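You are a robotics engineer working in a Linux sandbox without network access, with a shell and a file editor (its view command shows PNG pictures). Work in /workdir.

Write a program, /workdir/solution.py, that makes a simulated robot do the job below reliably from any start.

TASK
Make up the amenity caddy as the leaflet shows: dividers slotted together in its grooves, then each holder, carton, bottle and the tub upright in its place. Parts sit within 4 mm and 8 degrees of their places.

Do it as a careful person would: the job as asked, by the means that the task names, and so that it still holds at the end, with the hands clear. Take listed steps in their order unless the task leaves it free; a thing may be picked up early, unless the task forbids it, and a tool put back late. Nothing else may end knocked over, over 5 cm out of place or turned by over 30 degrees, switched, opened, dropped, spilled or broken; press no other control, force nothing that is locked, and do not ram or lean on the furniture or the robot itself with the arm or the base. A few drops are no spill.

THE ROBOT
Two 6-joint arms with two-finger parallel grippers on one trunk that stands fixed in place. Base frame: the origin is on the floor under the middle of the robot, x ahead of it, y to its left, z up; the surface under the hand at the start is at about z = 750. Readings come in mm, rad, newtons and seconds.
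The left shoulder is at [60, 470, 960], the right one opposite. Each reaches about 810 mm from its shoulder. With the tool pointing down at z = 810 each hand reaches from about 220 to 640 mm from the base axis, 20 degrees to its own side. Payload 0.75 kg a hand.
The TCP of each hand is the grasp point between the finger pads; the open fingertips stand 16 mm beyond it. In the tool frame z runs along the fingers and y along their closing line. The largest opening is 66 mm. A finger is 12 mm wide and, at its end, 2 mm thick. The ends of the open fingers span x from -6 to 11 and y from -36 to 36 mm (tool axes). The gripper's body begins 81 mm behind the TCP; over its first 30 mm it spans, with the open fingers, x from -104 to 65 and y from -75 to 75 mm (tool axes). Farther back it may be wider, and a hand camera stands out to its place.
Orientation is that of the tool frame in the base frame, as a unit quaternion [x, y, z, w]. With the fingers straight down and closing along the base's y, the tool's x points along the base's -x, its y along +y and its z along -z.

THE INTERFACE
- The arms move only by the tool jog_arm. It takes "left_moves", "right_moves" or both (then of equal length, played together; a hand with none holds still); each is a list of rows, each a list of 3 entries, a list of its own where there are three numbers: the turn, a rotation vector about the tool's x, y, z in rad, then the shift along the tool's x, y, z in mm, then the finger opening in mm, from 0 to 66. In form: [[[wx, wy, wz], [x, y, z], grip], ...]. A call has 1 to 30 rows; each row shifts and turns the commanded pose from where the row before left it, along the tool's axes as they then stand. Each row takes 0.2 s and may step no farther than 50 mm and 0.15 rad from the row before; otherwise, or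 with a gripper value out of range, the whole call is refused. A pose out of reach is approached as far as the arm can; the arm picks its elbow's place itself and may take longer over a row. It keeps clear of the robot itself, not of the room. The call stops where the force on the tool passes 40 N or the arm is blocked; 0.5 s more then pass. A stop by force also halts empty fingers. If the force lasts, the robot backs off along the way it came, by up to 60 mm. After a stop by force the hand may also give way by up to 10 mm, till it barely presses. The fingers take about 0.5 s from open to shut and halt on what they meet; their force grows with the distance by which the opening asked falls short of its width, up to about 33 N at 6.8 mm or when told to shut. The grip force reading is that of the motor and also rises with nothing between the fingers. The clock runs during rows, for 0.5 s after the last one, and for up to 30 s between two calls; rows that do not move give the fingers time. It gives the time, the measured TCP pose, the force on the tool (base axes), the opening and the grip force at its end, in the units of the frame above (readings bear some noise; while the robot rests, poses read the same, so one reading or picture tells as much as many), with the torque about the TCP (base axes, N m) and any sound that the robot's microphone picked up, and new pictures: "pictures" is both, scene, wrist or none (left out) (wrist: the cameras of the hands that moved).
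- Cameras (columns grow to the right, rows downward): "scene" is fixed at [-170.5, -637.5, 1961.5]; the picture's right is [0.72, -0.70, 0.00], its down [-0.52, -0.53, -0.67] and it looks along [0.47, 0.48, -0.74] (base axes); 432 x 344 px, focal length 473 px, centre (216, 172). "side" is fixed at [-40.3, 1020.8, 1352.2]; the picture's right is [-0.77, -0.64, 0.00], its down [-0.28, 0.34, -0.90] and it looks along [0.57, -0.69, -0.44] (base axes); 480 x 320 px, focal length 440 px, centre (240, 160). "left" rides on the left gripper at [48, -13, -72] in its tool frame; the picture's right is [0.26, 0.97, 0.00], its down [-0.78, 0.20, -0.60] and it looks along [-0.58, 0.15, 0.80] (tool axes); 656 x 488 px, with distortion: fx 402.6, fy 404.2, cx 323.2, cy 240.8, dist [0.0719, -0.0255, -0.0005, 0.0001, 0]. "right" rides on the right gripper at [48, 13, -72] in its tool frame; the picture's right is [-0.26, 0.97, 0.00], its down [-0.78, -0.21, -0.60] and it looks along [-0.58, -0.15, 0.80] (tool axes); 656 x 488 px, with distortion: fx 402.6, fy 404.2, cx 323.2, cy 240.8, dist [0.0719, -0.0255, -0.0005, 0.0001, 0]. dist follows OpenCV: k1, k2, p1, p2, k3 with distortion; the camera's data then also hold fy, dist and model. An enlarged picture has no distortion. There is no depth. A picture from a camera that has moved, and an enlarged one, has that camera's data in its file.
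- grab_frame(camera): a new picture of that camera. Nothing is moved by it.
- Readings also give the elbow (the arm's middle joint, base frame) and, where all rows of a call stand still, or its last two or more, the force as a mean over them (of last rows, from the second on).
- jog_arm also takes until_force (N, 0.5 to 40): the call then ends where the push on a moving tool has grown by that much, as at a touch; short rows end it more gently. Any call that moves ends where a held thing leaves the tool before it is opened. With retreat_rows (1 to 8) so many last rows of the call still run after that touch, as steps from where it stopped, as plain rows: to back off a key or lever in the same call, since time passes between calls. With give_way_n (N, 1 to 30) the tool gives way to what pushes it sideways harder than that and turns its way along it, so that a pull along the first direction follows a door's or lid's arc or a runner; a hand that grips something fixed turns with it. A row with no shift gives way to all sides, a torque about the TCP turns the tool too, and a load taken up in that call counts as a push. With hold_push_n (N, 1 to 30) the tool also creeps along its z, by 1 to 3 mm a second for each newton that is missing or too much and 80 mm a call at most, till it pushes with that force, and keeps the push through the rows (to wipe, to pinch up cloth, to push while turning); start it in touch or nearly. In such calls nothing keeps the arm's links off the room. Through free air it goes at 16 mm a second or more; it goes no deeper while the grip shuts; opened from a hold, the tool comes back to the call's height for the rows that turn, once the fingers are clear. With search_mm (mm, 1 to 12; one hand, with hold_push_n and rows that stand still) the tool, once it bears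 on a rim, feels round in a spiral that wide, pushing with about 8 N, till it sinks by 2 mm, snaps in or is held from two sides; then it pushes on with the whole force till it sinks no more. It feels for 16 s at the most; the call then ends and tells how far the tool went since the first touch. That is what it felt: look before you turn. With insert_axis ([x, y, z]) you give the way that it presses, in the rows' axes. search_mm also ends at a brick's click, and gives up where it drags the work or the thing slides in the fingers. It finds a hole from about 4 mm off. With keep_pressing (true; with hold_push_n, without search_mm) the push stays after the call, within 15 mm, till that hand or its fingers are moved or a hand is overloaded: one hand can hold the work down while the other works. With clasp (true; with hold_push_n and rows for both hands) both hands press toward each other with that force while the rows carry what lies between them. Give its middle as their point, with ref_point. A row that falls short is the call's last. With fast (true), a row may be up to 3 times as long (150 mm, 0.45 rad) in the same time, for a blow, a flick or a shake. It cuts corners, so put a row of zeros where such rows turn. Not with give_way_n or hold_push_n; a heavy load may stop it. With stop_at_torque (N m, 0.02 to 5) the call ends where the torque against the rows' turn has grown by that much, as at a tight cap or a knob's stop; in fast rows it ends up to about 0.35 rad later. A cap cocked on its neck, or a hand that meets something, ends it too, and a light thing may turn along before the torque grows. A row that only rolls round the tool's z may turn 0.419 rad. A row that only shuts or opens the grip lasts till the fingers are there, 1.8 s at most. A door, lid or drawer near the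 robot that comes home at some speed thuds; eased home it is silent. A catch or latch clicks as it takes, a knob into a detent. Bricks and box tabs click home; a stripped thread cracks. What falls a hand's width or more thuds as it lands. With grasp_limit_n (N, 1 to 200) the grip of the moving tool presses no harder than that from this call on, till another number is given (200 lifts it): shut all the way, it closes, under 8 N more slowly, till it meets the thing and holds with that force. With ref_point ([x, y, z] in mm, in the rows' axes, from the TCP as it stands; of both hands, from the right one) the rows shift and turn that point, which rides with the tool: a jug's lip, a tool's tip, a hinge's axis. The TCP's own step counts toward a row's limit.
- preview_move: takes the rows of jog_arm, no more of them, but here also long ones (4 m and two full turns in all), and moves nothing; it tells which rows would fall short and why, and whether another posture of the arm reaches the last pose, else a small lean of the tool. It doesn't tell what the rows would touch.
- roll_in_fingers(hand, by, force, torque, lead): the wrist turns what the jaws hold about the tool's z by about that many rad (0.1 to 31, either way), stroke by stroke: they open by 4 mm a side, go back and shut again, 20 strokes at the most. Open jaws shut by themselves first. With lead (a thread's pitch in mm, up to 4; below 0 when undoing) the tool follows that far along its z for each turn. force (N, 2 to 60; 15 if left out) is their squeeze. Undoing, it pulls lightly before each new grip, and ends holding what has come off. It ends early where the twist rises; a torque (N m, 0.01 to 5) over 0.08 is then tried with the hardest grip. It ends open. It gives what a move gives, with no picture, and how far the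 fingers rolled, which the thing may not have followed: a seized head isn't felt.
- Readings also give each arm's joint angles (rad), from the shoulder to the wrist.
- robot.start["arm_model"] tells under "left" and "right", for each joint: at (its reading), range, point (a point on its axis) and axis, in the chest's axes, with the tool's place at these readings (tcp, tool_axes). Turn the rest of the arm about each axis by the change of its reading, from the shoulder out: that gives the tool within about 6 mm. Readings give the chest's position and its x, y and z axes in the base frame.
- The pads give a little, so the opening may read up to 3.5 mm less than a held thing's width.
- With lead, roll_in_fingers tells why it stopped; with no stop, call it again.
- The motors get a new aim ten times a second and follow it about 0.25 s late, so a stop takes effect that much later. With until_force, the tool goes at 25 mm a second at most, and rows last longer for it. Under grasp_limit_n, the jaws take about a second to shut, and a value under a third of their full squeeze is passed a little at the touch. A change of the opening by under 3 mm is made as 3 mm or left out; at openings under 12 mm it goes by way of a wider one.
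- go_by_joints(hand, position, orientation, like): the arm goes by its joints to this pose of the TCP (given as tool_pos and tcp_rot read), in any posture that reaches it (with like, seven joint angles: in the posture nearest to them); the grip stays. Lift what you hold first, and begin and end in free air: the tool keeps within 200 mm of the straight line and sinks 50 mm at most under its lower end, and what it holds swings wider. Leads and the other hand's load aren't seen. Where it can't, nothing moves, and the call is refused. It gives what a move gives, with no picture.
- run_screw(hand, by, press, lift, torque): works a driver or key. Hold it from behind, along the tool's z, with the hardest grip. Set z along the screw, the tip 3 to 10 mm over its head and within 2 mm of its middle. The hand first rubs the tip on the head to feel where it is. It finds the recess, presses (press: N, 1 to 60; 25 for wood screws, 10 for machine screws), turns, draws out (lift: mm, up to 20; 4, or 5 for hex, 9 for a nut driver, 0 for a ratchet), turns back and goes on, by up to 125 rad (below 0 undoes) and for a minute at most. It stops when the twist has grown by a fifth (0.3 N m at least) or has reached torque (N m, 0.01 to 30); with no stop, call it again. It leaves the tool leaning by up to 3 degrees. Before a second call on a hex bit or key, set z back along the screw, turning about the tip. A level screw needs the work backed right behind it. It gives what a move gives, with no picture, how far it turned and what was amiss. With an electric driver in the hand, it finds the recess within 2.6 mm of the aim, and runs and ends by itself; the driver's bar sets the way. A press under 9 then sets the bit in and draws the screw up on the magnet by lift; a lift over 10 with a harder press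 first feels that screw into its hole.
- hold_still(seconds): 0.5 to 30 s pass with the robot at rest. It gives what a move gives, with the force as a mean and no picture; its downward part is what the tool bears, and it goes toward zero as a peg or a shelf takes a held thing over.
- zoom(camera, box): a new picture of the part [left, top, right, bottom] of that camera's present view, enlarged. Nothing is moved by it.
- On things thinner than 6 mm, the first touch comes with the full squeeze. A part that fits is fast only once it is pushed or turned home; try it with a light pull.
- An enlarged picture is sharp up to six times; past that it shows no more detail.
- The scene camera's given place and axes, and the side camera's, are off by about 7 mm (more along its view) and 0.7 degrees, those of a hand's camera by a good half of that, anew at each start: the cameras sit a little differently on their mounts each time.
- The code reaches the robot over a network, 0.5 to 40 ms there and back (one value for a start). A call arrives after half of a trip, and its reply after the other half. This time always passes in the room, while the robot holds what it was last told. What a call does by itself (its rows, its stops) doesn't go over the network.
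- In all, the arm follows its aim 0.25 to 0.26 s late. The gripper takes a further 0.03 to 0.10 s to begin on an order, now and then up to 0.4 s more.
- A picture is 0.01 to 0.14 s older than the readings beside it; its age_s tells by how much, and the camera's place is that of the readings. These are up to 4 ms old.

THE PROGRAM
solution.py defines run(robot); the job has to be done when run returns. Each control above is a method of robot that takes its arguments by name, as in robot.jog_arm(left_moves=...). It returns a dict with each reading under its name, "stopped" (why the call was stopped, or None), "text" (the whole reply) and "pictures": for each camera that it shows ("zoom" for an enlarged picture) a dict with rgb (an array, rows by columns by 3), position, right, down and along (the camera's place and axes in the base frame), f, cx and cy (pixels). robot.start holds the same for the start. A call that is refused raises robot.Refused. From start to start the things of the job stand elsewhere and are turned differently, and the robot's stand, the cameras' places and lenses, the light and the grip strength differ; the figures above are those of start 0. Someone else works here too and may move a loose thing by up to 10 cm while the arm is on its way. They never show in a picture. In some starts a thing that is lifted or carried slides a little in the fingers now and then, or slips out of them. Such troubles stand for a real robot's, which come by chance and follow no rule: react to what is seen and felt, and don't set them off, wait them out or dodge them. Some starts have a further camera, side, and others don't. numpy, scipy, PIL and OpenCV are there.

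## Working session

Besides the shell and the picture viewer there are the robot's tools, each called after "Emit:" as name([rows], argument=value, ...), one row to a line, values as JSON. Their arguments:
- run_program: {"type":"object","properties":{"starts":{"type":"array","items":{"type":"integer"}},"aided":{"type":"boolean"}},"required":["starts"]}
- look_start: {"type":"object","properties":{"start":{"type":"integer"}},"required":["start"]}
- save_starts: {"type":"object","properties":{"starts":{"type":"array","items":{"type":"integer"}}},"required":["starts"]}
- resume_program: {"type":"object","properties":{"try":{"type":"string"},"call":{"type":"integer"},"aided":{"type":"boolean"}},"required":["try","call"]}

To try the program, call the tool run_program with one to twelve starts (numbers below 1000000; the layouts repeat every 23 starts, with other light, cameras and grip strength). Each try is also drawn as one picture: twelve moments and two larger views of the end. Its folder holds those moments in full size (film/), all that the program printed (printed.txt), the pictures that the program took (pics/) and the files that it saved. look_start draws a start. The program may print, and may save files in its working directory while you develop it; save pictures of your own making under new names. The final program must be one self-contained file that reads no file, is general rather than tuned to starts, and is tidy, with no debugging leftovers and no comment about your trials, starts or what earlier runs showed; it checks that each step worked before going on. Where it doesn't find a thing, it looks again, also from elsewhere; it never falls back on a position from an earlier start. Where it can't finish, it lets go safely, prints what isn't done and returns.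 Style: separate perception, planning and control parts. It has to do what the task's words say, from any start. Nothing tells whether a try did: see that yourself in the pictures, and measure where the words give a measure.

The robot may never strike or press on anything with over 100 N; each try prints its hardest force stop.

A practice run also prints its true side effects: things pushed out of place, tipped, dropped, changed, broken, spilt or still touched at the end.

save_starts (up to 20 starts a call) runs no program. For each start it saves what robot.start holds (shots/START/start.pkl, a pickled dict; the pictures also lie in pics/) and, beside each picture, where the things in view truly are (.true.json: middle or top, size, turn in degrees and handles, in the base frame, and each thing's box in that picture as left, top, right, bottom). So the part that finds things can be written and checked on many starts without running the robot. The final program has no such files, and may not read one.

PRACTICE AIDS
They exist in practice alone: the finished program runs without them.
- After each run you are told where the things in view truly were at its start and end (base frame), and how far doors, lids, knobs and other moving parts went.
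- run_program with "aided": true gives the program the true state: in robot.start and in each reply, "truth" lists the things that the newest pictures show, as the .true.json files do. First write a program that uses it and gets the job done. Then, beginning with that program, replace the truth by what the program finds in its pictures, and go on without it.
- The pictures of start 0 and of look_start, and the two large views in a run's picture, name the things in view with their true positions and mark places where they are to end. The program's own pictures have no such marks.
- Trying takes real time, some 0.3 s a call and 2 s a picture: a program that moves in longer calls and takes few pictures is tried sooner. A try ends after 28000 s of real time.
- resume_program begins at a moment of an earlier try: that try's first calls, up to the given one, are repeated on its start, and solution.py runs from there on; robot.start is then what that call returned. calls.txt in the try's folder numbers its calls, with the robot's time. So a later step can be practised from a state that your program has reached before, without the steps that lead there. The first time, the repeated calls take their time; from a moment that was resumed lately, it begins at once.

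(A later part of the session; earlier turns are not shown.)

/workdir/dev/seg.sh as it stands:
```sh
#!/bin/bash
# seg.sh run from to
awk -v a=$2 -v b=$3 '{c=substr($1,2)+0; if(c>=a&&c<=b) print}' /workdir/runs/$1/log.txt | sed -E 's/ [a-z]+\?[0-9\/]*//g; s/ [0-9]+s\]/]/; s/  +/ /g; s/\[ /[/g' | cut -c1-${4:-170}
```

View /workdir/runs/017_start111/film.png

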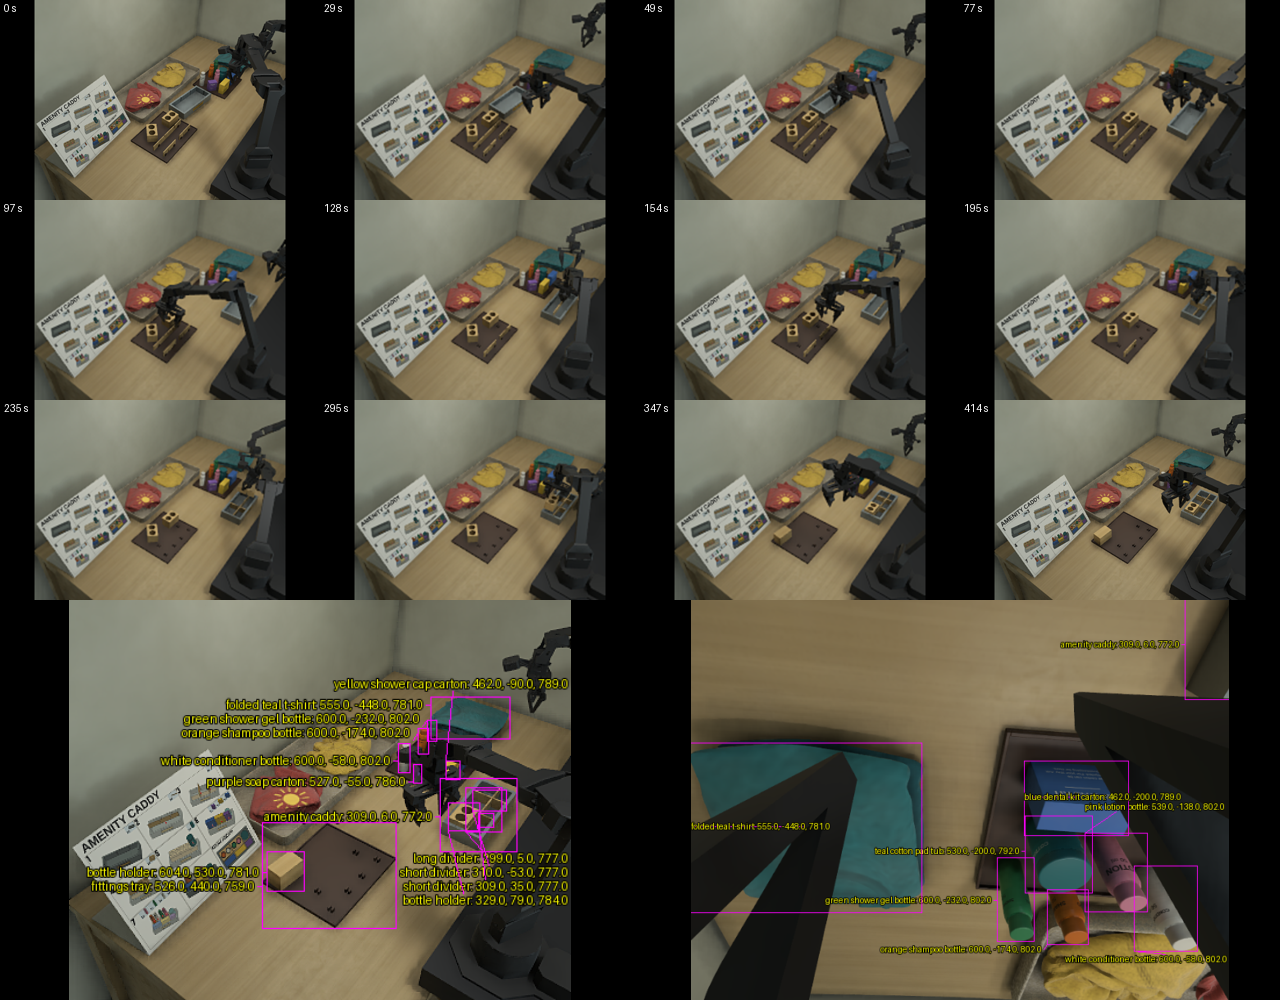

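```bash
cd /workdir && grep -n "STOPPED" runs/01[5-7]_start*/log.txt | cut -c1-200; dev/seg.sh 017_start112 495 530 200 | head -60; dev/seg.sh 017_start118 433 472 200 | head -70
```

```text
runs/015_start106/log.txt:467:[336 468s] STOPPED stopped in row 5 (right hand): the held thing left the tool; the commanded pose is now the measured one
runs/016_start20/log.txt:582:[425 624s] STOPPED stopped in row 10 (right hand): the arm was blocked (upper arm on something outside); the commanded pose is now the measured one
runs/016_start31/log.txt:557:[404 605s] STOPPED stopped in row 10 (right hand): the arm was blocked (upper arm on something outside); the commanded pose is now the measured one
runs/016_start31/log.txt:561:[406 609s] STOPPED stopped in row 8 (right hand): the arm was blocked; the commanded pose is now the measured one
runs/017_start111/log.txt:339:[241 336s] STOPPED stopped in row 7 (left hand): the held thing left the tool; the commanded pose is now the measured one
runs/017_start112/log.txt:706:[504 702s] STOPPED stopped in row 5 (right hand): the held thing left the tool; the commanded pose is now the measured one
runs/017_start118/log.txt:626:[443 603s] STOPPED stopped in row 5 (right hand): the held thing left the tool; the commanded pose is now the measured one
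[495] look r caddy+89/44 seho+73/20 shge+57/55 fitr+95/137 fiho+70/46~3 deki+96/35 condi+83/29~4
[495] rel shge caddy+seho+shge [1.9 0. -0.2] tilt [0.1 -0.6] yaw 0.00 sd [0.46, 0.44, 0.23] h -0.4..-0.1
[495] ## install lotion
[495] ## fetch lotion
[495] ## take_hold lotion
[496] mv r [532.5 -174.7 913.9] miss [-2.7 0. 0.6] [0.2 0.4 0.1] F [-2.1 0.3 -0.7] 
[497] look r lotio+87/64~3
[498] mv r [544.8 -167.8 874.4] miss [-1.2 -1.7 -1.2] [0.2 0.5 0.2] F [-9.3 -6. 0.1] 
[499] look r lotio+81/87
[500] mv r [544.8 -167.9 834.4] miss [-1.4 -0.4 -0.7] [0. 0.4 -0.2] F [1.2 1.2 3.4] C
[501] grip r 0 -> 29.5 19.6
[502] mv r [543. -167.2 857.6] miss [-1. -0.6 -2. ] [-0.1 0.1 -0. ] F [-1.2 -1.8 -5.7] 
[502] ## approach
[502] ## plan
[503] mv l [194. 35.9 919.8] miss [0. 2.3 4.4] [-0.3 -0.5 -0.2] F [-1.1 5.1 0. ] 
[504] STOPPED stopped in row 5 (right hand): the held thing left the tool; the commanded pose is now the measured one
[504] TEXT stopped in row 5 (right hand): the held thing left the tool; the commanded pose is now the measured one
[505] ## lose lotion
[505] ## fetch lotion
[505] ## find ['lotion'] [547.7 -164.9]
[505] ## inspect [547.7 -164.9] 500 ['lotion']
[506] mv l [330. 330. 980.] miss [-2.6 -0.3 2.9] [-0.7 -0.4 0.1] F [-0.9 1.1 -3.5] 
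[507] mv r [270.5 -111.3 1082.5] miss [-2.1 -0.9 3.9] [0.8 -1. 0.3] F [-0.5 -1. -1.6] 
[508] look r totr+87/162~10
[508] search lotio True [534.8 -172.5 755. ] 0 f0
[508] ## inspect [534.8 -172.5] 450 ['lotion']
[509] mv r [340.5 -211.2 1085.2] miss [-2.4 -0.6 5.2] [1. -1.4 0.1] F [-0.5 0.5 0.3] 
[510] look r totr+97/122~6 lotio+89/61
[510] ## take_hold lotion
[511] mv r [520.6 -180.5 913.7] miss [-1.9 0.9 5.3] [0.7 -0.5 0.1] F [-5.8 -3.1 -1.2] 
[512] look r lotio+90/55~2
[513] mv r [532.5 -173.7 874.1] miss [-0.7 0.9 2. ] [0.8 -0.5 -0.1] F [-9. -5.4 0.5] 
[514] look r lotio+80/81
[515] mv r [532.5 -173.7 872.1] miss [0.9 -0.1 0.6] [-0.1 -0.1 -0.1] F [-10. -6.7 -0.7] 
[516] mv r [532.5 -173.7 834.1] miss [-0.9 0.6 -0.3] [0.2 0.5 -0.3] F [2.7 0.9 3.1] C
[517] grip r 0 -> 29.2 19.3
[518] mv r [531.5 -172.3 857.6] miss [1.1 0.7 0.1] [-0.1 0.2 -0. ] F [-1.4 -1.4 -6.4] 
[518] ## approach
[518] ## plan
[519] mv l [194.1 35.8 919.8] miss [0.2 4.5 1.6] [0.2 -0.4 0.1] F [-1.1 2. -0.8] 
[520] mv r [310.2 -38.2 965.2] miss [-1.2 -0.7 2.1] [0.1 -0.5 -0.1] F [4.4 6.2 -1.1] 
[521] look l caddy+72/116 seho+83/55 lotio+94/45 totr+93/99 fiho+69/29 tub+84/47 shca+91/75 soap+87/18 shamp+81/44 condi+66/21~3 shge+88/43
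[522] look r caddy+62/24 lotio+82/99 fitr+99/40 deki+89/57
[522] rel lotio caddy+lotio+seho [0.7 2.2 122.1] tilt [2. 1.4] yaw 0.00 sd [0.51, 0.96, 1.41] h 121.5..122.8
[523] mv r [310.6 -37.7 891.3] miss [-2. 0.1 -4.9] [-0.5 0.4 0.1] F [0.2 1.3 3.2] 
[524] look l caddy+66/108 seho+81/34 lotio+84/41 totr+92/67 fiho+68/29 tub+87/36 shca+90/74 soap+81/19 shamp+84/44 condi+73/18 shge+89/43
[525] look r caddy+87/34 lotio+70/97 fitr+93/77 lodi!9/34
[525] rel lotio caddy+lotio+seho [0.7 -3.2 41.9] tilt [-0.8 -0.5] yaw 0.00 sd [0.26, 0.87, 0.41] h 41.7..42.1
[525] ## enter
[526] mv r [310.8 -37.6 888.7] miss [1.7 -1.4 0.5] [-0.3 -0.6 -0. ] F [6. 7.2 -1.4] 
[527] mv r [310.8 -37.6 888.7] miss [-0.7 -0.4 -1.9] [-0.2 0.2 0.1] F [-5. -7.9 -0.8] 
[528] stir r 1.2 miss [0.6 -0.2 1.4] F [5.8 8.9 -1.4]
[529] look l caddy+69/104 seho+81/37 lotio+83/37 totr+94/64 fiho+71/29 tub+79/46 shca+92/74 soap+88/19 shamp+84/44 condi+82/20 shge+87/43
[530] look r caddy+87/33 lotio+75/84 fitr+97/77 lodi!16/35
[530] rel lotio caddy+lotio+seho [-0.3 0.5 37.3] tilt [0.1 -0.3] yaw 0.00 sd [0.37, 0.37, 0.3] h 37.2..37.4
[530] ## lower
[530] ## sink 0
[433] look r caddy+58/53 condi+72/50 fitr+90/73~4 lodi!39/21 seho+83/87 tub+80/45 shca+95/57 soap+92/28
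[433] rel condi caddy+condi+fiho [0.8 -0.4 -0.1] tilt [0.4 -0.1] yaw 0.00 sd [0.42, 0.47, 0.18] h -0.2..0.1
[433] ## install shower gel
[433] ## fetch shower gel
[433] ## take_hold shower gel
[434] mv r [545.7 -384.3 915.8] miss [-1.6 1.8 2.6] [0.8 0.2 -0. ] F [-1. 0.2 -0.5] 
[435] look r shge+73/56~9 lotio+83/39
[436] mv r [552.5 -382.4 874.3] miss [-0.9 2.9 1.4] [0.8 0.3 -0. ] F [1.6 1.1 3.6] 
[437] look r shge+79/80~2 lotio+82/31~2
[438] mv r [552.4 -382.6 872.3] miss [-0.6 1.5 -1.4] [0.4 0.4 0.1] F [13.1 1.8 -1.6] 
[439] mv r [552.4 -382.6 872.3] miss [-0.3 0.7 0.6] [0.3 0. -0.3] F [13.2 1.1 -1.6] 
[440] mv r [552.4 -382.6 834.3] miss [-0.7 2.5 0.9] [0.7 -0.1 -0.2] F [2.1 1.1 3.2] C
[441] mv r [552.4 -382.6 834.3] miss [-0. 1.1 1.9] [0.5 0.2 -0.1] F [-11.6 -1.7 0.4] 
[442] grip r 0 -> 29.0 17.7
[443] STOPPED stopped in row 5 (right hand): the held thing left the tool; the commanded pose is now the measured one
[443] TEXT stopped in row 5 (right hand): the held thing left the tool; the commanded pose is now the measured one
[444] mv r [553.2 -381.9 860.9] miss [-0.8 0.3 0.3] [0.2 0. -0.2] F [2. 0. 0.2] 
[444] ## approach
[444] ## plan
[445] mv l [362. 151.1 951.9] miss [-2. 2.9 0.9] [-0.1 -0.4 -0.1] F [-5.5 2.3 -3.4] 
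[446] mv r [295.3 -22.2 966.2] miss [0.1 -1.7 -2.3] [-0.9 -0.6 -0.2] F [-3.9 -9.6 -2.6] 
[447] look l caddy+73/197 seho+99/60 totr+93/78~17 fiho+92/42 tub+76/60 deki+90/47 shca+91/53 soap+97/47 shamp+88/21
[448] look r caddy+83/50~7 seho+90/33~2 shge!31/66 fitr+100/44~5 shca+89/28
[448] rel shge caddy+seho [2.3 -7.2 116.1] tilt [-3.5 -1.2] yaw 0.00 sd [2.79, 4.58, 2.96] h 115.1..117.1
[448] ## plan
[449] mv l [234.6 153.3 951.7] miss [-0.8 1.6 4.2] [-0.3 -1. -0.1] F [3.2 -4.3 1.8] 
[450] mv r [292. -25.1 990.9] miss [0.6 1.3 -0.2] [0.2 -0.2 0.2] F [-6.1 -10.4 -4.3] 
[451] look l caddy+80/153~3 seho+97/76 shge+88/43~3 fiho+81/56 tub+75/70 deki+87/39 shca+97/54 soap+89/41 shamp+90/28 condi+85/36
[452] look r caddy+81/51~2 seho+82/30 shge+65/75~4 fitr+97/61~2 shca+91/26
[452] rel shge caddy+seho+shge [6.6 -4.6 120.8] tilt [-2.5 -4. ] yaw 0.00 sd [0.29, 0.31, 0.38] h 119.6..122.1
[453] mv r [294. -23.7 917. ] miss [-0.4 1.1 0.6] [-0.1 -0. 0.3] F [0.9 1.4 3. ] 
[454] look l caddy+79/158 seho+91/61 shge+86/49~3 fiho+70/34 tub+73/69 deki+86/24 shca+96/54 soap+91/41 shamp+88/27 condi+96/19
[455] look r caddy+86/35~2 seho+79/55 fitr+96/71~2 shca+87/37 soap+95/22
[455] rel shge caddy+seho+shge [-0.2 -0. 46.7] tilt [0.3 0.5] yaw 0.00 sd [0.21, 0.31, 0.36] h 46.5..46.8
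[455] ## enter
[456] mv r [293.5 -23.9 914.8] miss [-0.8 -0.4 -1.3] [-0.1 -0.1 -0. ] F [6.8 11.4 -0.5] 
[457] mv r [293.5 -23.9 914.8] miss [-0.8 -0.5 0.1] [-0.1 -0.1 -0. ] F [-2.6 -4.4 -4.2] 
[458] stir r 1.2 miss [-0.1 -1.1 0.2] F [5.7 10.3 -0.7]
[459] look l caddy+79/160 seho+86/61 shge+88/37 fiho+71/34 tub+73/69 deki+85/26 shca+98/54 soap+93/40 shamp+91/20 condi+96/19
[460] look r caddy+86/36 seho+74/59 shge+63/60 fitr+98/73 shca+88/40 soap+98/27
[460] rel shge caddy+seho+shge [-0.3 -0.7 35.5] tilt [-0.3 -0.1] yaw 0.00 sd [0.3, 0.43, 0.29] h 35.4..35.6
[460] ## lower
[460] ## sink 0
[461] mv r [293.5 -24.1 898.4] miss [0.6 -1. 0.3] [0.3 -0.5 0.2] F [0.9 1.6 3.2] C
[462] mv r [293.5 -24.1 890.7] miss [1.3 1.3 3. ] [0.6 -0.5 0.2] F [0.8 1.7 2.7] C
[463] mv r [293.5 -24.1 885.8] miss [1.1 0.2 0.7] [0.4 -0.3 -0.2] F [1.5 1.9 3.5] C
[464] mv r [293.5 -24.1 878.4] miss [0. 0.1 0.6] [0.3 -0.4 -0.2] F [1.4 1.6 2.3] C
[465] mv r [293.5 -24.1 871. ] miss [0.4 -0.9 0.1] [0. -0.4 -0.1] F [-1.2 -0.7 1.4] C
[467] look l caddy+80/159 seho+85/59 shge+76/26 fiho+69/34 tub+74/69 deki+89/23 shca+98/54 soap+93/40
[468] look r caddy+95/33 seho+69/64 shge+64/46 fitr+96/66~2 fishdi+92/21 shca+92/60 soap+97/34
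[468] rel shge caddy+seho+shge [-1. -0.2 0.2] tilt [0.4 0.3] yaw 0.00 sd [0.45, 0.66, 0.28] h 0.0..0.3
[468] ## release
[469] grip r 43.0 -> 43.6 0.0
[470] mv r [294.4 -24.8 932.9] miss [0.1 -0.9 1.5] [0.1 -0.1 0. ] F [0.1 -0.3 -5.2] 
[471] look l caddy+77/158 seho+94/61 shge+90/39 fiho+70/34 tub+74/69 deki+85/38 shca+97/54 soap+93/40 shamp+92/28 condi+90/28
[472] look r caddy+85/31 seho+85/68 fitr+90/165 lodi!29/20 shca+93/70 soap+97/39
[472] rel shge caddy+seho+shge [-0.8 -0.5 0. ] tilt [0.2 0.2] yaw 0.00 sd [0.53, 0.87, 0.69] h -0.1..0.1
[472] ## install lotion
[472] ## fetch lotion
[472] ## take_hold lotion
```

```bash
cd /workdir; cat src/a_head.py src/b_models.py
```

```text
"""Make up the amenity caddy as its leaflet shows.

The caddy is drawn to where both arms reach it, filled in the leaflet's order and slid back.
One hand carries each part while the other hand's camera watches it go in.

Parts of this file: geometry, models, perception, planning, control, job.
Units are mm, rad and s. A pose is a 4 x 4 matrix; a twist is a small turn about a
thing's origin followed by a shift, both along the base's axes.
"""
import contextlib
import functools
import itertools
from collections import Counter, namedtuple

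import cv2
import numpy as np
from scipy.linalg import block_diag
from scipy.ndimage import gaussian_filter1d, maximum_filter1d
from scipy.spatial import ConvexHull
from scipy.spatial.transform import Rotation


# ======================================================================================
# Geometry
# ======================================================================================

X, Y, Z = np.eye(3)
DEG = np.pi / 180


def unit(v):
    return v / np.maximum(np.linalg.norm(v, axis=-1, keepdims=True), 1e-12)


def skew(v):
    return np.array([[0, -v[2], v[1]], [v[2], 0, -v[0]], [-v[1], v[0], 0]], float)


def spin(turn):
    """Rotation matrix of a rotation vector."""
    return cv2.Rodrigues(np.asarray(turn, float))[0]


def turn_of(rotation):
    return Rotation.from_matrix(rotation).as_rotvec()


def frame(rotation=np.eye(3), place=(0, 0, 0)):
    pose = np.eye(4)
    pose[:3, :3], pose[:3, 3] = rotation, place
    return pose


def upright(place, yaw=0.0):
    return frame(spin(Z * yaw), place)


def inverse(pose):
    return frame(pose[:3, :3].T, -pose[:3, :3].T @ pose[:3, 3])


def carry(pose, points):
    """Points of a thing's own frame in the frame that its pose is given in."""
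    return np.asarray(points, float) @ pose[:3, :3].T + pose[:3, 3]


def shifted(pose, shift):
    return frame(pose[:3, :3], pose[:3, 3] + shift)


def nudged(pose, twist):
    return frame(spin(twist[:3]) @ pose[:3, :3], pose[:3, 3] + twist[3:])


def twist_between(start, end):
    return np.r_[turn_of(end[:3, :3] @ start[:3, :3].T), end[:3, 3] - start[:3, 3]]


def lever(offset):
    """Turns a twist about one point into the same motion about a point offset from it."""
    matrix = np.eye(6)
    matrix[3:, :3] = -skew(offset)
    return matrix


def yaw_of(pose):
    return np.arctan2(pose[1, 0], pose[0, 0])


def wrapped(angle, period=2 * np.pi):
    return (angle + period / 2) % period - period / 2


def squared(pose):
    """An upright pose turned to lie along the base's axes."""
    return upright(pose[:3, 3], yaw_of(pose) - wrapped(yaw_of(pose), np.pi / 2))


def spread(turn, shift):
    """Covariance of a twist from its standard deviations (numbers or triples)."""
    return np.diag(np.r_[np.broadcast_to(turn, 3), np.broadcast_to(shift, 3)].astype(float) ** 2)


class Solid:
    """A convex piece of a thing; it may have a paint of its own."""

    def __init__(self, corners, paint=None):
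        self.corners = np.array(corners, float)
        planes = np.unique(ConvexHull(self.corners).equations.round(7), axis=0)
        self.normals, self.offsets = planes[:, :3], planes[:, 3]
        self.paint = paint

    def distance(self, points):
        """About how far the points lie outside; below zero inside."""
        return (points @ self.normals.T + self.offsets).max(-1)

    def hit(self, eye, rays, grown=0.0):
        """How far along each ray the solid begins (inf for a miss), and at which face."""
        slope = rays @ self.normals.T
        slope[np.abs(slope) < 1e-9] = 1e-9
        reach = (grown - self.offsets - self.normals @ eye) / slope
        entries = np.where(slope < 0, reach, -np.inf)
        enter, leave = entries.max(1), np.where(slope > 0, reach, np.inf).min(1)
        return np.where((enter < leave) & (leave > 0), enter, np.inf), entries.argmax(1)


def block(xs, ys, zs, paint=None):
    return Solid(list(itertools.product(xs, ys, zs)), paint)


def circle(radius, z, x=0.0, count=24):
    angles = np.arange(count) * 2 * np.pi / count
    return np.c_[x + radius * np.cos(angles), radius * np.sin(angles), np.full(count, z)]


def drum(radius, bottom, top, x=0.0, paint=None):
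    return Solid(np.r_[circle(radius, bottom, x), circle(radius, top, x)], paint)


def rectangle(length, width, z):
    return np.array([[-length, -width, 2 * z], [length, -width, 2 * z],
                     [length, width, 2 * z], [-length, width, 2 * z]]) / 2


def loop_lines(polygon):
    return list(zip(polygon, np.roll(polygon, -1, axis=0)))


def prism_lines(polygon, depth):
    polygon = np.array(polygon, float)
    return loop_lines(polygon) + loop_lines(polygon + depth) + list(zip(polygon, polygon + depth))


# ======================================================================================
# Models: the things, the leaflet's plan and the robot
# ======================================================================================

TABLE, PLATFORM_EDGE, PLATFORM_TOP = 750.0, 170.0, 833.0
TRAY_FLOOR = 5.0
CADDY_SIZE, CADDY_WALL, CADDY_FLOOR = (252.0, 116.0, 44.0), 10.0, 10.0
GROOVE_WIDTH, GROOVE_DEPTH = 5.0, 4.0
LONG_GROOVE, SHORT_GROOVES = -9.5, (-29.5, 58.5)
BORES, BORE_RADIUS, BORE_FLOOR = (-19.5, 19.5), 16.25, 6.0


class Shape:
    """How a thing looks. Its origin is the middle of its foot, x its length and z its height.

    lines are straight edges, rings are (radius, z, x) and flanks are (radius, bottom, top) of
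    round sides. period is the yaw after which it looks the same, 0 for a round thing. give is
    how far its sides may be dented in a grip.
    """

    def __init__(self, size, solids, lines=(), rings=(), flanks=(), period=np.pi, give=0.0):
        self.size, self.give = np.array(size, float), give
        self.solids, self.rings, self.flanks, self.period = solids, rings, flanks, period
        self.lines = np.array(lines, float).reshape(-1, 2, 3)
        self.corners = np.concatenate([solid.corners for solid in solids])
        self.hull, self.foot = Solid(self.corners), self.corners[self.corners[:, 2] < 0.1]
        self.centre, self.extent = (self.corners.min(0) + self.corners.max(0)) / 2, np.ptp(self.corners, axis=0) / 2
        self.radius = np.linalg.norm(self.corners - self.centre, axis=1).max()

    def distance(self, points):
        return np.min([solid.distance(points) for solid in self.solids], axis=0)


def box_shape(length, width, height, give=0.0):
    solid = block((-length / 2, length / 2), (-width / 2, width / 2), (0, height))
    return Shape((length, width, height), [solid], prism_lines(rectangle(length, width, 0), Z * height), give=give)


def basin_solids(length, width, height, wall, floor, floor_paint=None):
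    x, y = length / 2, width / 2
    return ([block((-x, x), (-y, y), (0, floor), floor_paint)]
            + [block((-x, x), (s * y, s * (y - wall)), (0, height)) for s in (-1, 1)]
            + [block((s * x, s * (x - wall)), (-y, y), (0, height)) for s in (-1, 1)])


def notched(start, end, places, width, depth):
    """The corners along a side from start to (not with) end, with notches at these distances."""
    start, along = np.array(start, float), unit(np.subtract(end, start))
    corners = [start]
    for place in sorted(places):
        first, last = start + along * (place - width / 2), start + along * (place + width / 2)
        corners += [first, first + depth, last + depth, last]
    return corners


def caddy_shape():
    length, width, height = CADDY_SIZE
    inner = rectangle(length - 2 * CADDY_WALL, width - 2 * CADDY_WALL, CADDY_FLOOR)
    x, y = inner[2, :2]
    sides = [([x + g for g in SHORT_GROOVES], -Y), ([y + LONG_GROOVE], X),
             ([x - g for g in SHORT_GROOVES], Y), ([y - LONG_GROOVE], -X)]
    cavity = [corner for (start, end), (places, way) in zip(loop_lines(inner), sides)
              for corner in notched(start, end, places, GROOVE_WIDTH, way * GROOVE_DEPTH)]
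    lines = prism_lines(rectangle(length, width, 0), Z * height) + prism_lines(cavity, Z * (height - CADDY_FLOOR))
    solids, tall = basin_solids(*CADDY_SIZE, CADDY_WALL, CADDY_FLOOR, 'floor'), (CADDY_FLOOR, height + 0.02)
    wide, deep = np.array([-0.5, 0.5]) * GROOVE_WIDTH, np.array([-0.02, GROOVE_DEPTH])
    for side in (-1, 1):
        solids.append(block(side * (x + deep), LONG_GROOVE + wide, tall, 'groove'))
        solids += [block(place + wide, side * (y + deep), tall, 'groove') for place in SHORT_GROOVES]
    solids.append(block((-47, 47), (-width / 2 - 0.02, -width / 2), (12, 32), 'label'))
    lines += loop_lines(np.array([(u, -width / 2, z) for u, z in ((-47, 12), (47, 12), (47, 32), (-47, 32))]))
    return Shape(CADDY_SIZE, solids, lines, period=2 * np.pi)


def tray_shape(length, width):
    lines = prism_lines(rectangle(length, width, 0), Z * 11)
    return Shape((length, width, 11), basin_solids(length, width, 11, 4, TRAY_FLOOR), lines)


def divider_shape(length, top_slots=(), foot_slots=()):
    x, height = length / 2, 34.0
    face = (notched((-x, -2, 0), (x, -2, 0), [x + s for s in foot_slots], GROOVE_WIDTH, Z * 17) + [(x, -2, 0)]
            + notched((x, -2, height), (-x, -2, height), [x - s for s in top_slots], GROOVE_WIDTH, -Z * 17)
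            + [(-x, -2, height)])
    cuts = [-x] + [s + side * GROOVE_WIDTH / 2 for s in (*top_slots, *foot_slots) for side in (-1, 1)] + [x]
    solids = [block(xs, (-2, 2), (0, height)) for xs in zip(cuts[::2], cuts[1::2])]
    solids.append(block((-x, x), (-2, 2), (0, 17) if top_slots else (17, height)))
    return Shape((length, 4, height), solids, prism_lines(face, Y * 4), period=2 * np.pi)


def holder_shape():
    shape = box_shape(81, 53, 48)
    shape.solids += [drum(BORE_RADIUS, 47.9, 48.02, x, 'bore') for x in BORES]
    shape.rings = [(BORE_RADIUS, 48.03, x) for x in BORES]
    return shape


def bottle_shape():
    body = Solid(np.r_[circle(15.5, 0), circle(15.5, 73), circle(12.5, 77)])
    return Shape((31, 31, 95), [body, drum(12.5, 77, 95)], rings=[(15.5, 0, 0), (15.5, 73, 0), (12.5, 95, 0)],
                 flanks=[(15.5, 3, 71), (12.5, 79, 94)], period=0, give=0.3)


def tub_shape():
    body = Solid(np.r_[circle(25.4, 0), circle(25.9, 1.5), circle(25.9, 72.5), circle(25.5, 73.6)], 'gloss')
    return Shape((52, 52, 74), [body, drum(25.95, 42, 58.5)], flanks=[(25.95, 2, 72)], period=0, give=0.6,
                 rings=[(25.6, 0.5, 0), (25.95, 42, 0), (25.95, 58.5, 0), (25.5, 73.6, 0)])


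CADDY, HOLDER, BOTTLE, TUB = caddy_shape(), holder_shape(), bottle_shape(), tub_shape()
LONG_DIVIDER = divider_shape(239, top_slots=SHORT_GROOVES)
SHORT_DIVIDER = divider_shape(103, foot_slots=[LONG_GROOVE])
LARGE_CARTON, SMALL_CARTON = box_shape(80, 32, 68, give=0.3), box_shape(52, 32, 62, give=0.3)

# name: (shape, paint)
THINGS = {
    'caddy': (CADDY, 'grey'),
    'fittings tray': (tray_shape(280, 230), 'brown'),
    'toiletries tray': (tray_shape(250, 230), 'brown'),
    'long divider': (LONG_DIVIDER, 'wood'),
    'first short divider': (SHORT_DIVIDER, 'wood'),
    'second short divider': (SHORT_DIVIDER, 'wood'),
    'first holder': (HOLDER, 'wood'),
    'second holder': (HOLDER, 'wood'),
    'tub': (TUB, 'teal'),
    'dental kit': (LARGE_CARTON, 'blue'),
    'shower cap': (LARGE_CARTON, 'yellow'),
    'soap': (SMALL_CARTON, 'purple'),
    'shampoo': (BOTTLE, 'orange'),
    'conditioner': (BOTTLE, 'white'),
    'shower gel': (BOTTLE, 'green'),
    'lotion': (BOTTLE, 'pink'),
}
TRAYS = ['fittings tray', 'toiletries tray']
PARTS = [name for name in THINGS if name not in ['caddy'] + TRAYS]
DIVIDERS = [name for name in PARTS if name.endswith('divider')]
TRAY_OF = {name: TRAYS[THINGS[name][1] != 'wood'] for name in PARTS}
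TRAY_GROUND = box_shape(300, 300, TRAY_FLOOR)

# A shape at a pose. One that is grown by some mm is only known roughly: it hides things but has no edges to match.
Body = namedtuple('Body', 'shape paint pose grown')
PLATFORM = Body(box_shape(500, 1400, PLATFORM_TOP - TABLE), 'black', upright((PLATFORM_EDGE - 250, 0, TABLE)), 6)

HANDS, SIDES = ('left', 'right'), {'left': 1, 'right': -1}
SHOULDERS = {'left': np.array([60.0, 470.0, 960.0]), 'right': np.array([60.0, -470.0, 960.0])}
UPPER_ARM, FOREARM, HAND_LENGTH, ELBOW_KINK = 305.94, 300.0, 199.7, 0.1974
WIDEST = 66.0
FINGERTIP, PAD = np.array([3.1, 0.0, 16.0]), np.array([3.1, 0.0, 9.0])
CAMERA_PLACES = {'left': np.array([48.0, -13.0, -72.0]), 'right': np.array([48.0, 13.0, -72.0])}


def other_hand(hand):
    return HANDS[hand == 'left']


def finger_corners(side, opening, sections):
    """Sections of a finger are rows of z, x from, x to, inner y and outer y, with y from the pad's face."""
    return np.array([(x, side * (opening / 2 + y), z) for z, x0, x1, y0, y1 in sections
                     for x in (x0, x1) for y in (y0, y1)])


@functools.lru_cache(None)
def fingertips_shape(opening):
    """The outline of the fingers' ends as the hand's own camera sees it, in the tool frame."""
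    fingers = [finger_corners(side, opening, [(16, -2, 8.25, 0.1, 0.3), (-4, -8.8, 12.45, 1.9, 8.7)])
               for side in (-1, 1)]
    lines = [(corners[i], 0.2 * corners[i] + 0.8 * corners[j]) for corners in fingers
             for i, j in ((0, 4), (3, 7), (0, 2), (2, 0))]
    return Shape((0, 0, 0), [Solid(corners) for corners in fingers], lines)


@functools.lru_cache(None)
def gripper_shape(opening):
    """The gripper in its tool frame: fingers, rail, camera mounts and wrist."""
    sections = [(16, -2, 8.3, 0, 2), (-34, -21, 22, 4, 24.5), (-48, -28, 26, 4, 26), (-76, -20, 20, 6, 28)]
    solids = [Solid(finger_corners(side, opening, sections)) for side in (-1, 1)]
    solids += [block((-28, 28), (-76, 76), (-112, -76)), block((28, 66), (-24, 24), (-102, -78)),
               block((-106, -28), (-26, 26), (-150, -84)), block((-36, 36), (-36, 36), (-225, -112))]
    return Shape((170, 152, 0), solids)


def arm_links(hand, joints):
    """The elbow, the wrist and the tool's pose at these joint angles."""
    waist, shoulder, elbow, forearm, wrist, roll = joints
    plane = spin(Z * waist)
    lower = plane @ spin(Y * (shoulder + elbow))
    rotation = lower @ spin(Z * forearm) @ spin(Y * wrist) @ spin(Z * roll)
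    elbow_place = SHOULDERS[hand] + (plane @ spin(Y * (shoulder + ELBOW_KINK)))[:, 2] * UPPER_ARM
    wrist_place = elbow_place + lower[:, 2] * FOREARM
    return elbow_place, wrist_place, frame(rotation, wrist_place + rotation[:, 2] * HAND_LENGTH)


def tool_at(hand, joints):
    return arm_links(hand, joints)[2]


def stretch(hand, tool):
    """From the shoulder to the wrist."""
    return tool[:3, 3] - tool[:3, 2] * HAND_LENGTH - SHOULDERS[hand]


def joints_for(hand, tool):
    """Joint angles for a tool pose, elbow up; for a pose too far off, those of the stretched arm."""
    wrist = stretch(hand, tool)
    span = min(np.linalg.norm(wrist), UPPER_ARM + FOREARM - 0.5)
    waist, slope = np.arctan2(wrist[1], wrist[0]), np.arctan2(np.hypot(*wrist[:2]), wrist[2])
    upper = slope - np.arccos(min((UPPER_ARM ** 2 + span ** 2 - FOREARM ** 2) / (2 * UPPER_ARM * span), 1))
    lower = slope + np.arccos(min((FOREARM ** 2 + span ** 2 - UPPER_ARM ** 2) / (2 * FOREARM * span), 1))
    turn = (spin(Z * waist) @ spin(Y * lower)).T @ tool[:3, :3]
    return np.array([waist, upper - ELBOW_KINK, lower - upper + ELBOW_KINK, np.arctan2(turn[1, 2], turn[0, 2]),
                     np.arccos(np.clip(turn[2, 2], -1, 1)), np.arctan2(turn[2, 1], -turn[2, 0])])


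def tool_rotation(heading, lean=0.0, bank=0.0):
    """Fingers down with the camera looking along the heading, then leaning that way, then banked sideways."""
    return spin(Z * heading) @ spin(-Y * lean) @ spin(X * bank) @ np.diag([-1.0, 1.0, -1.0])
```

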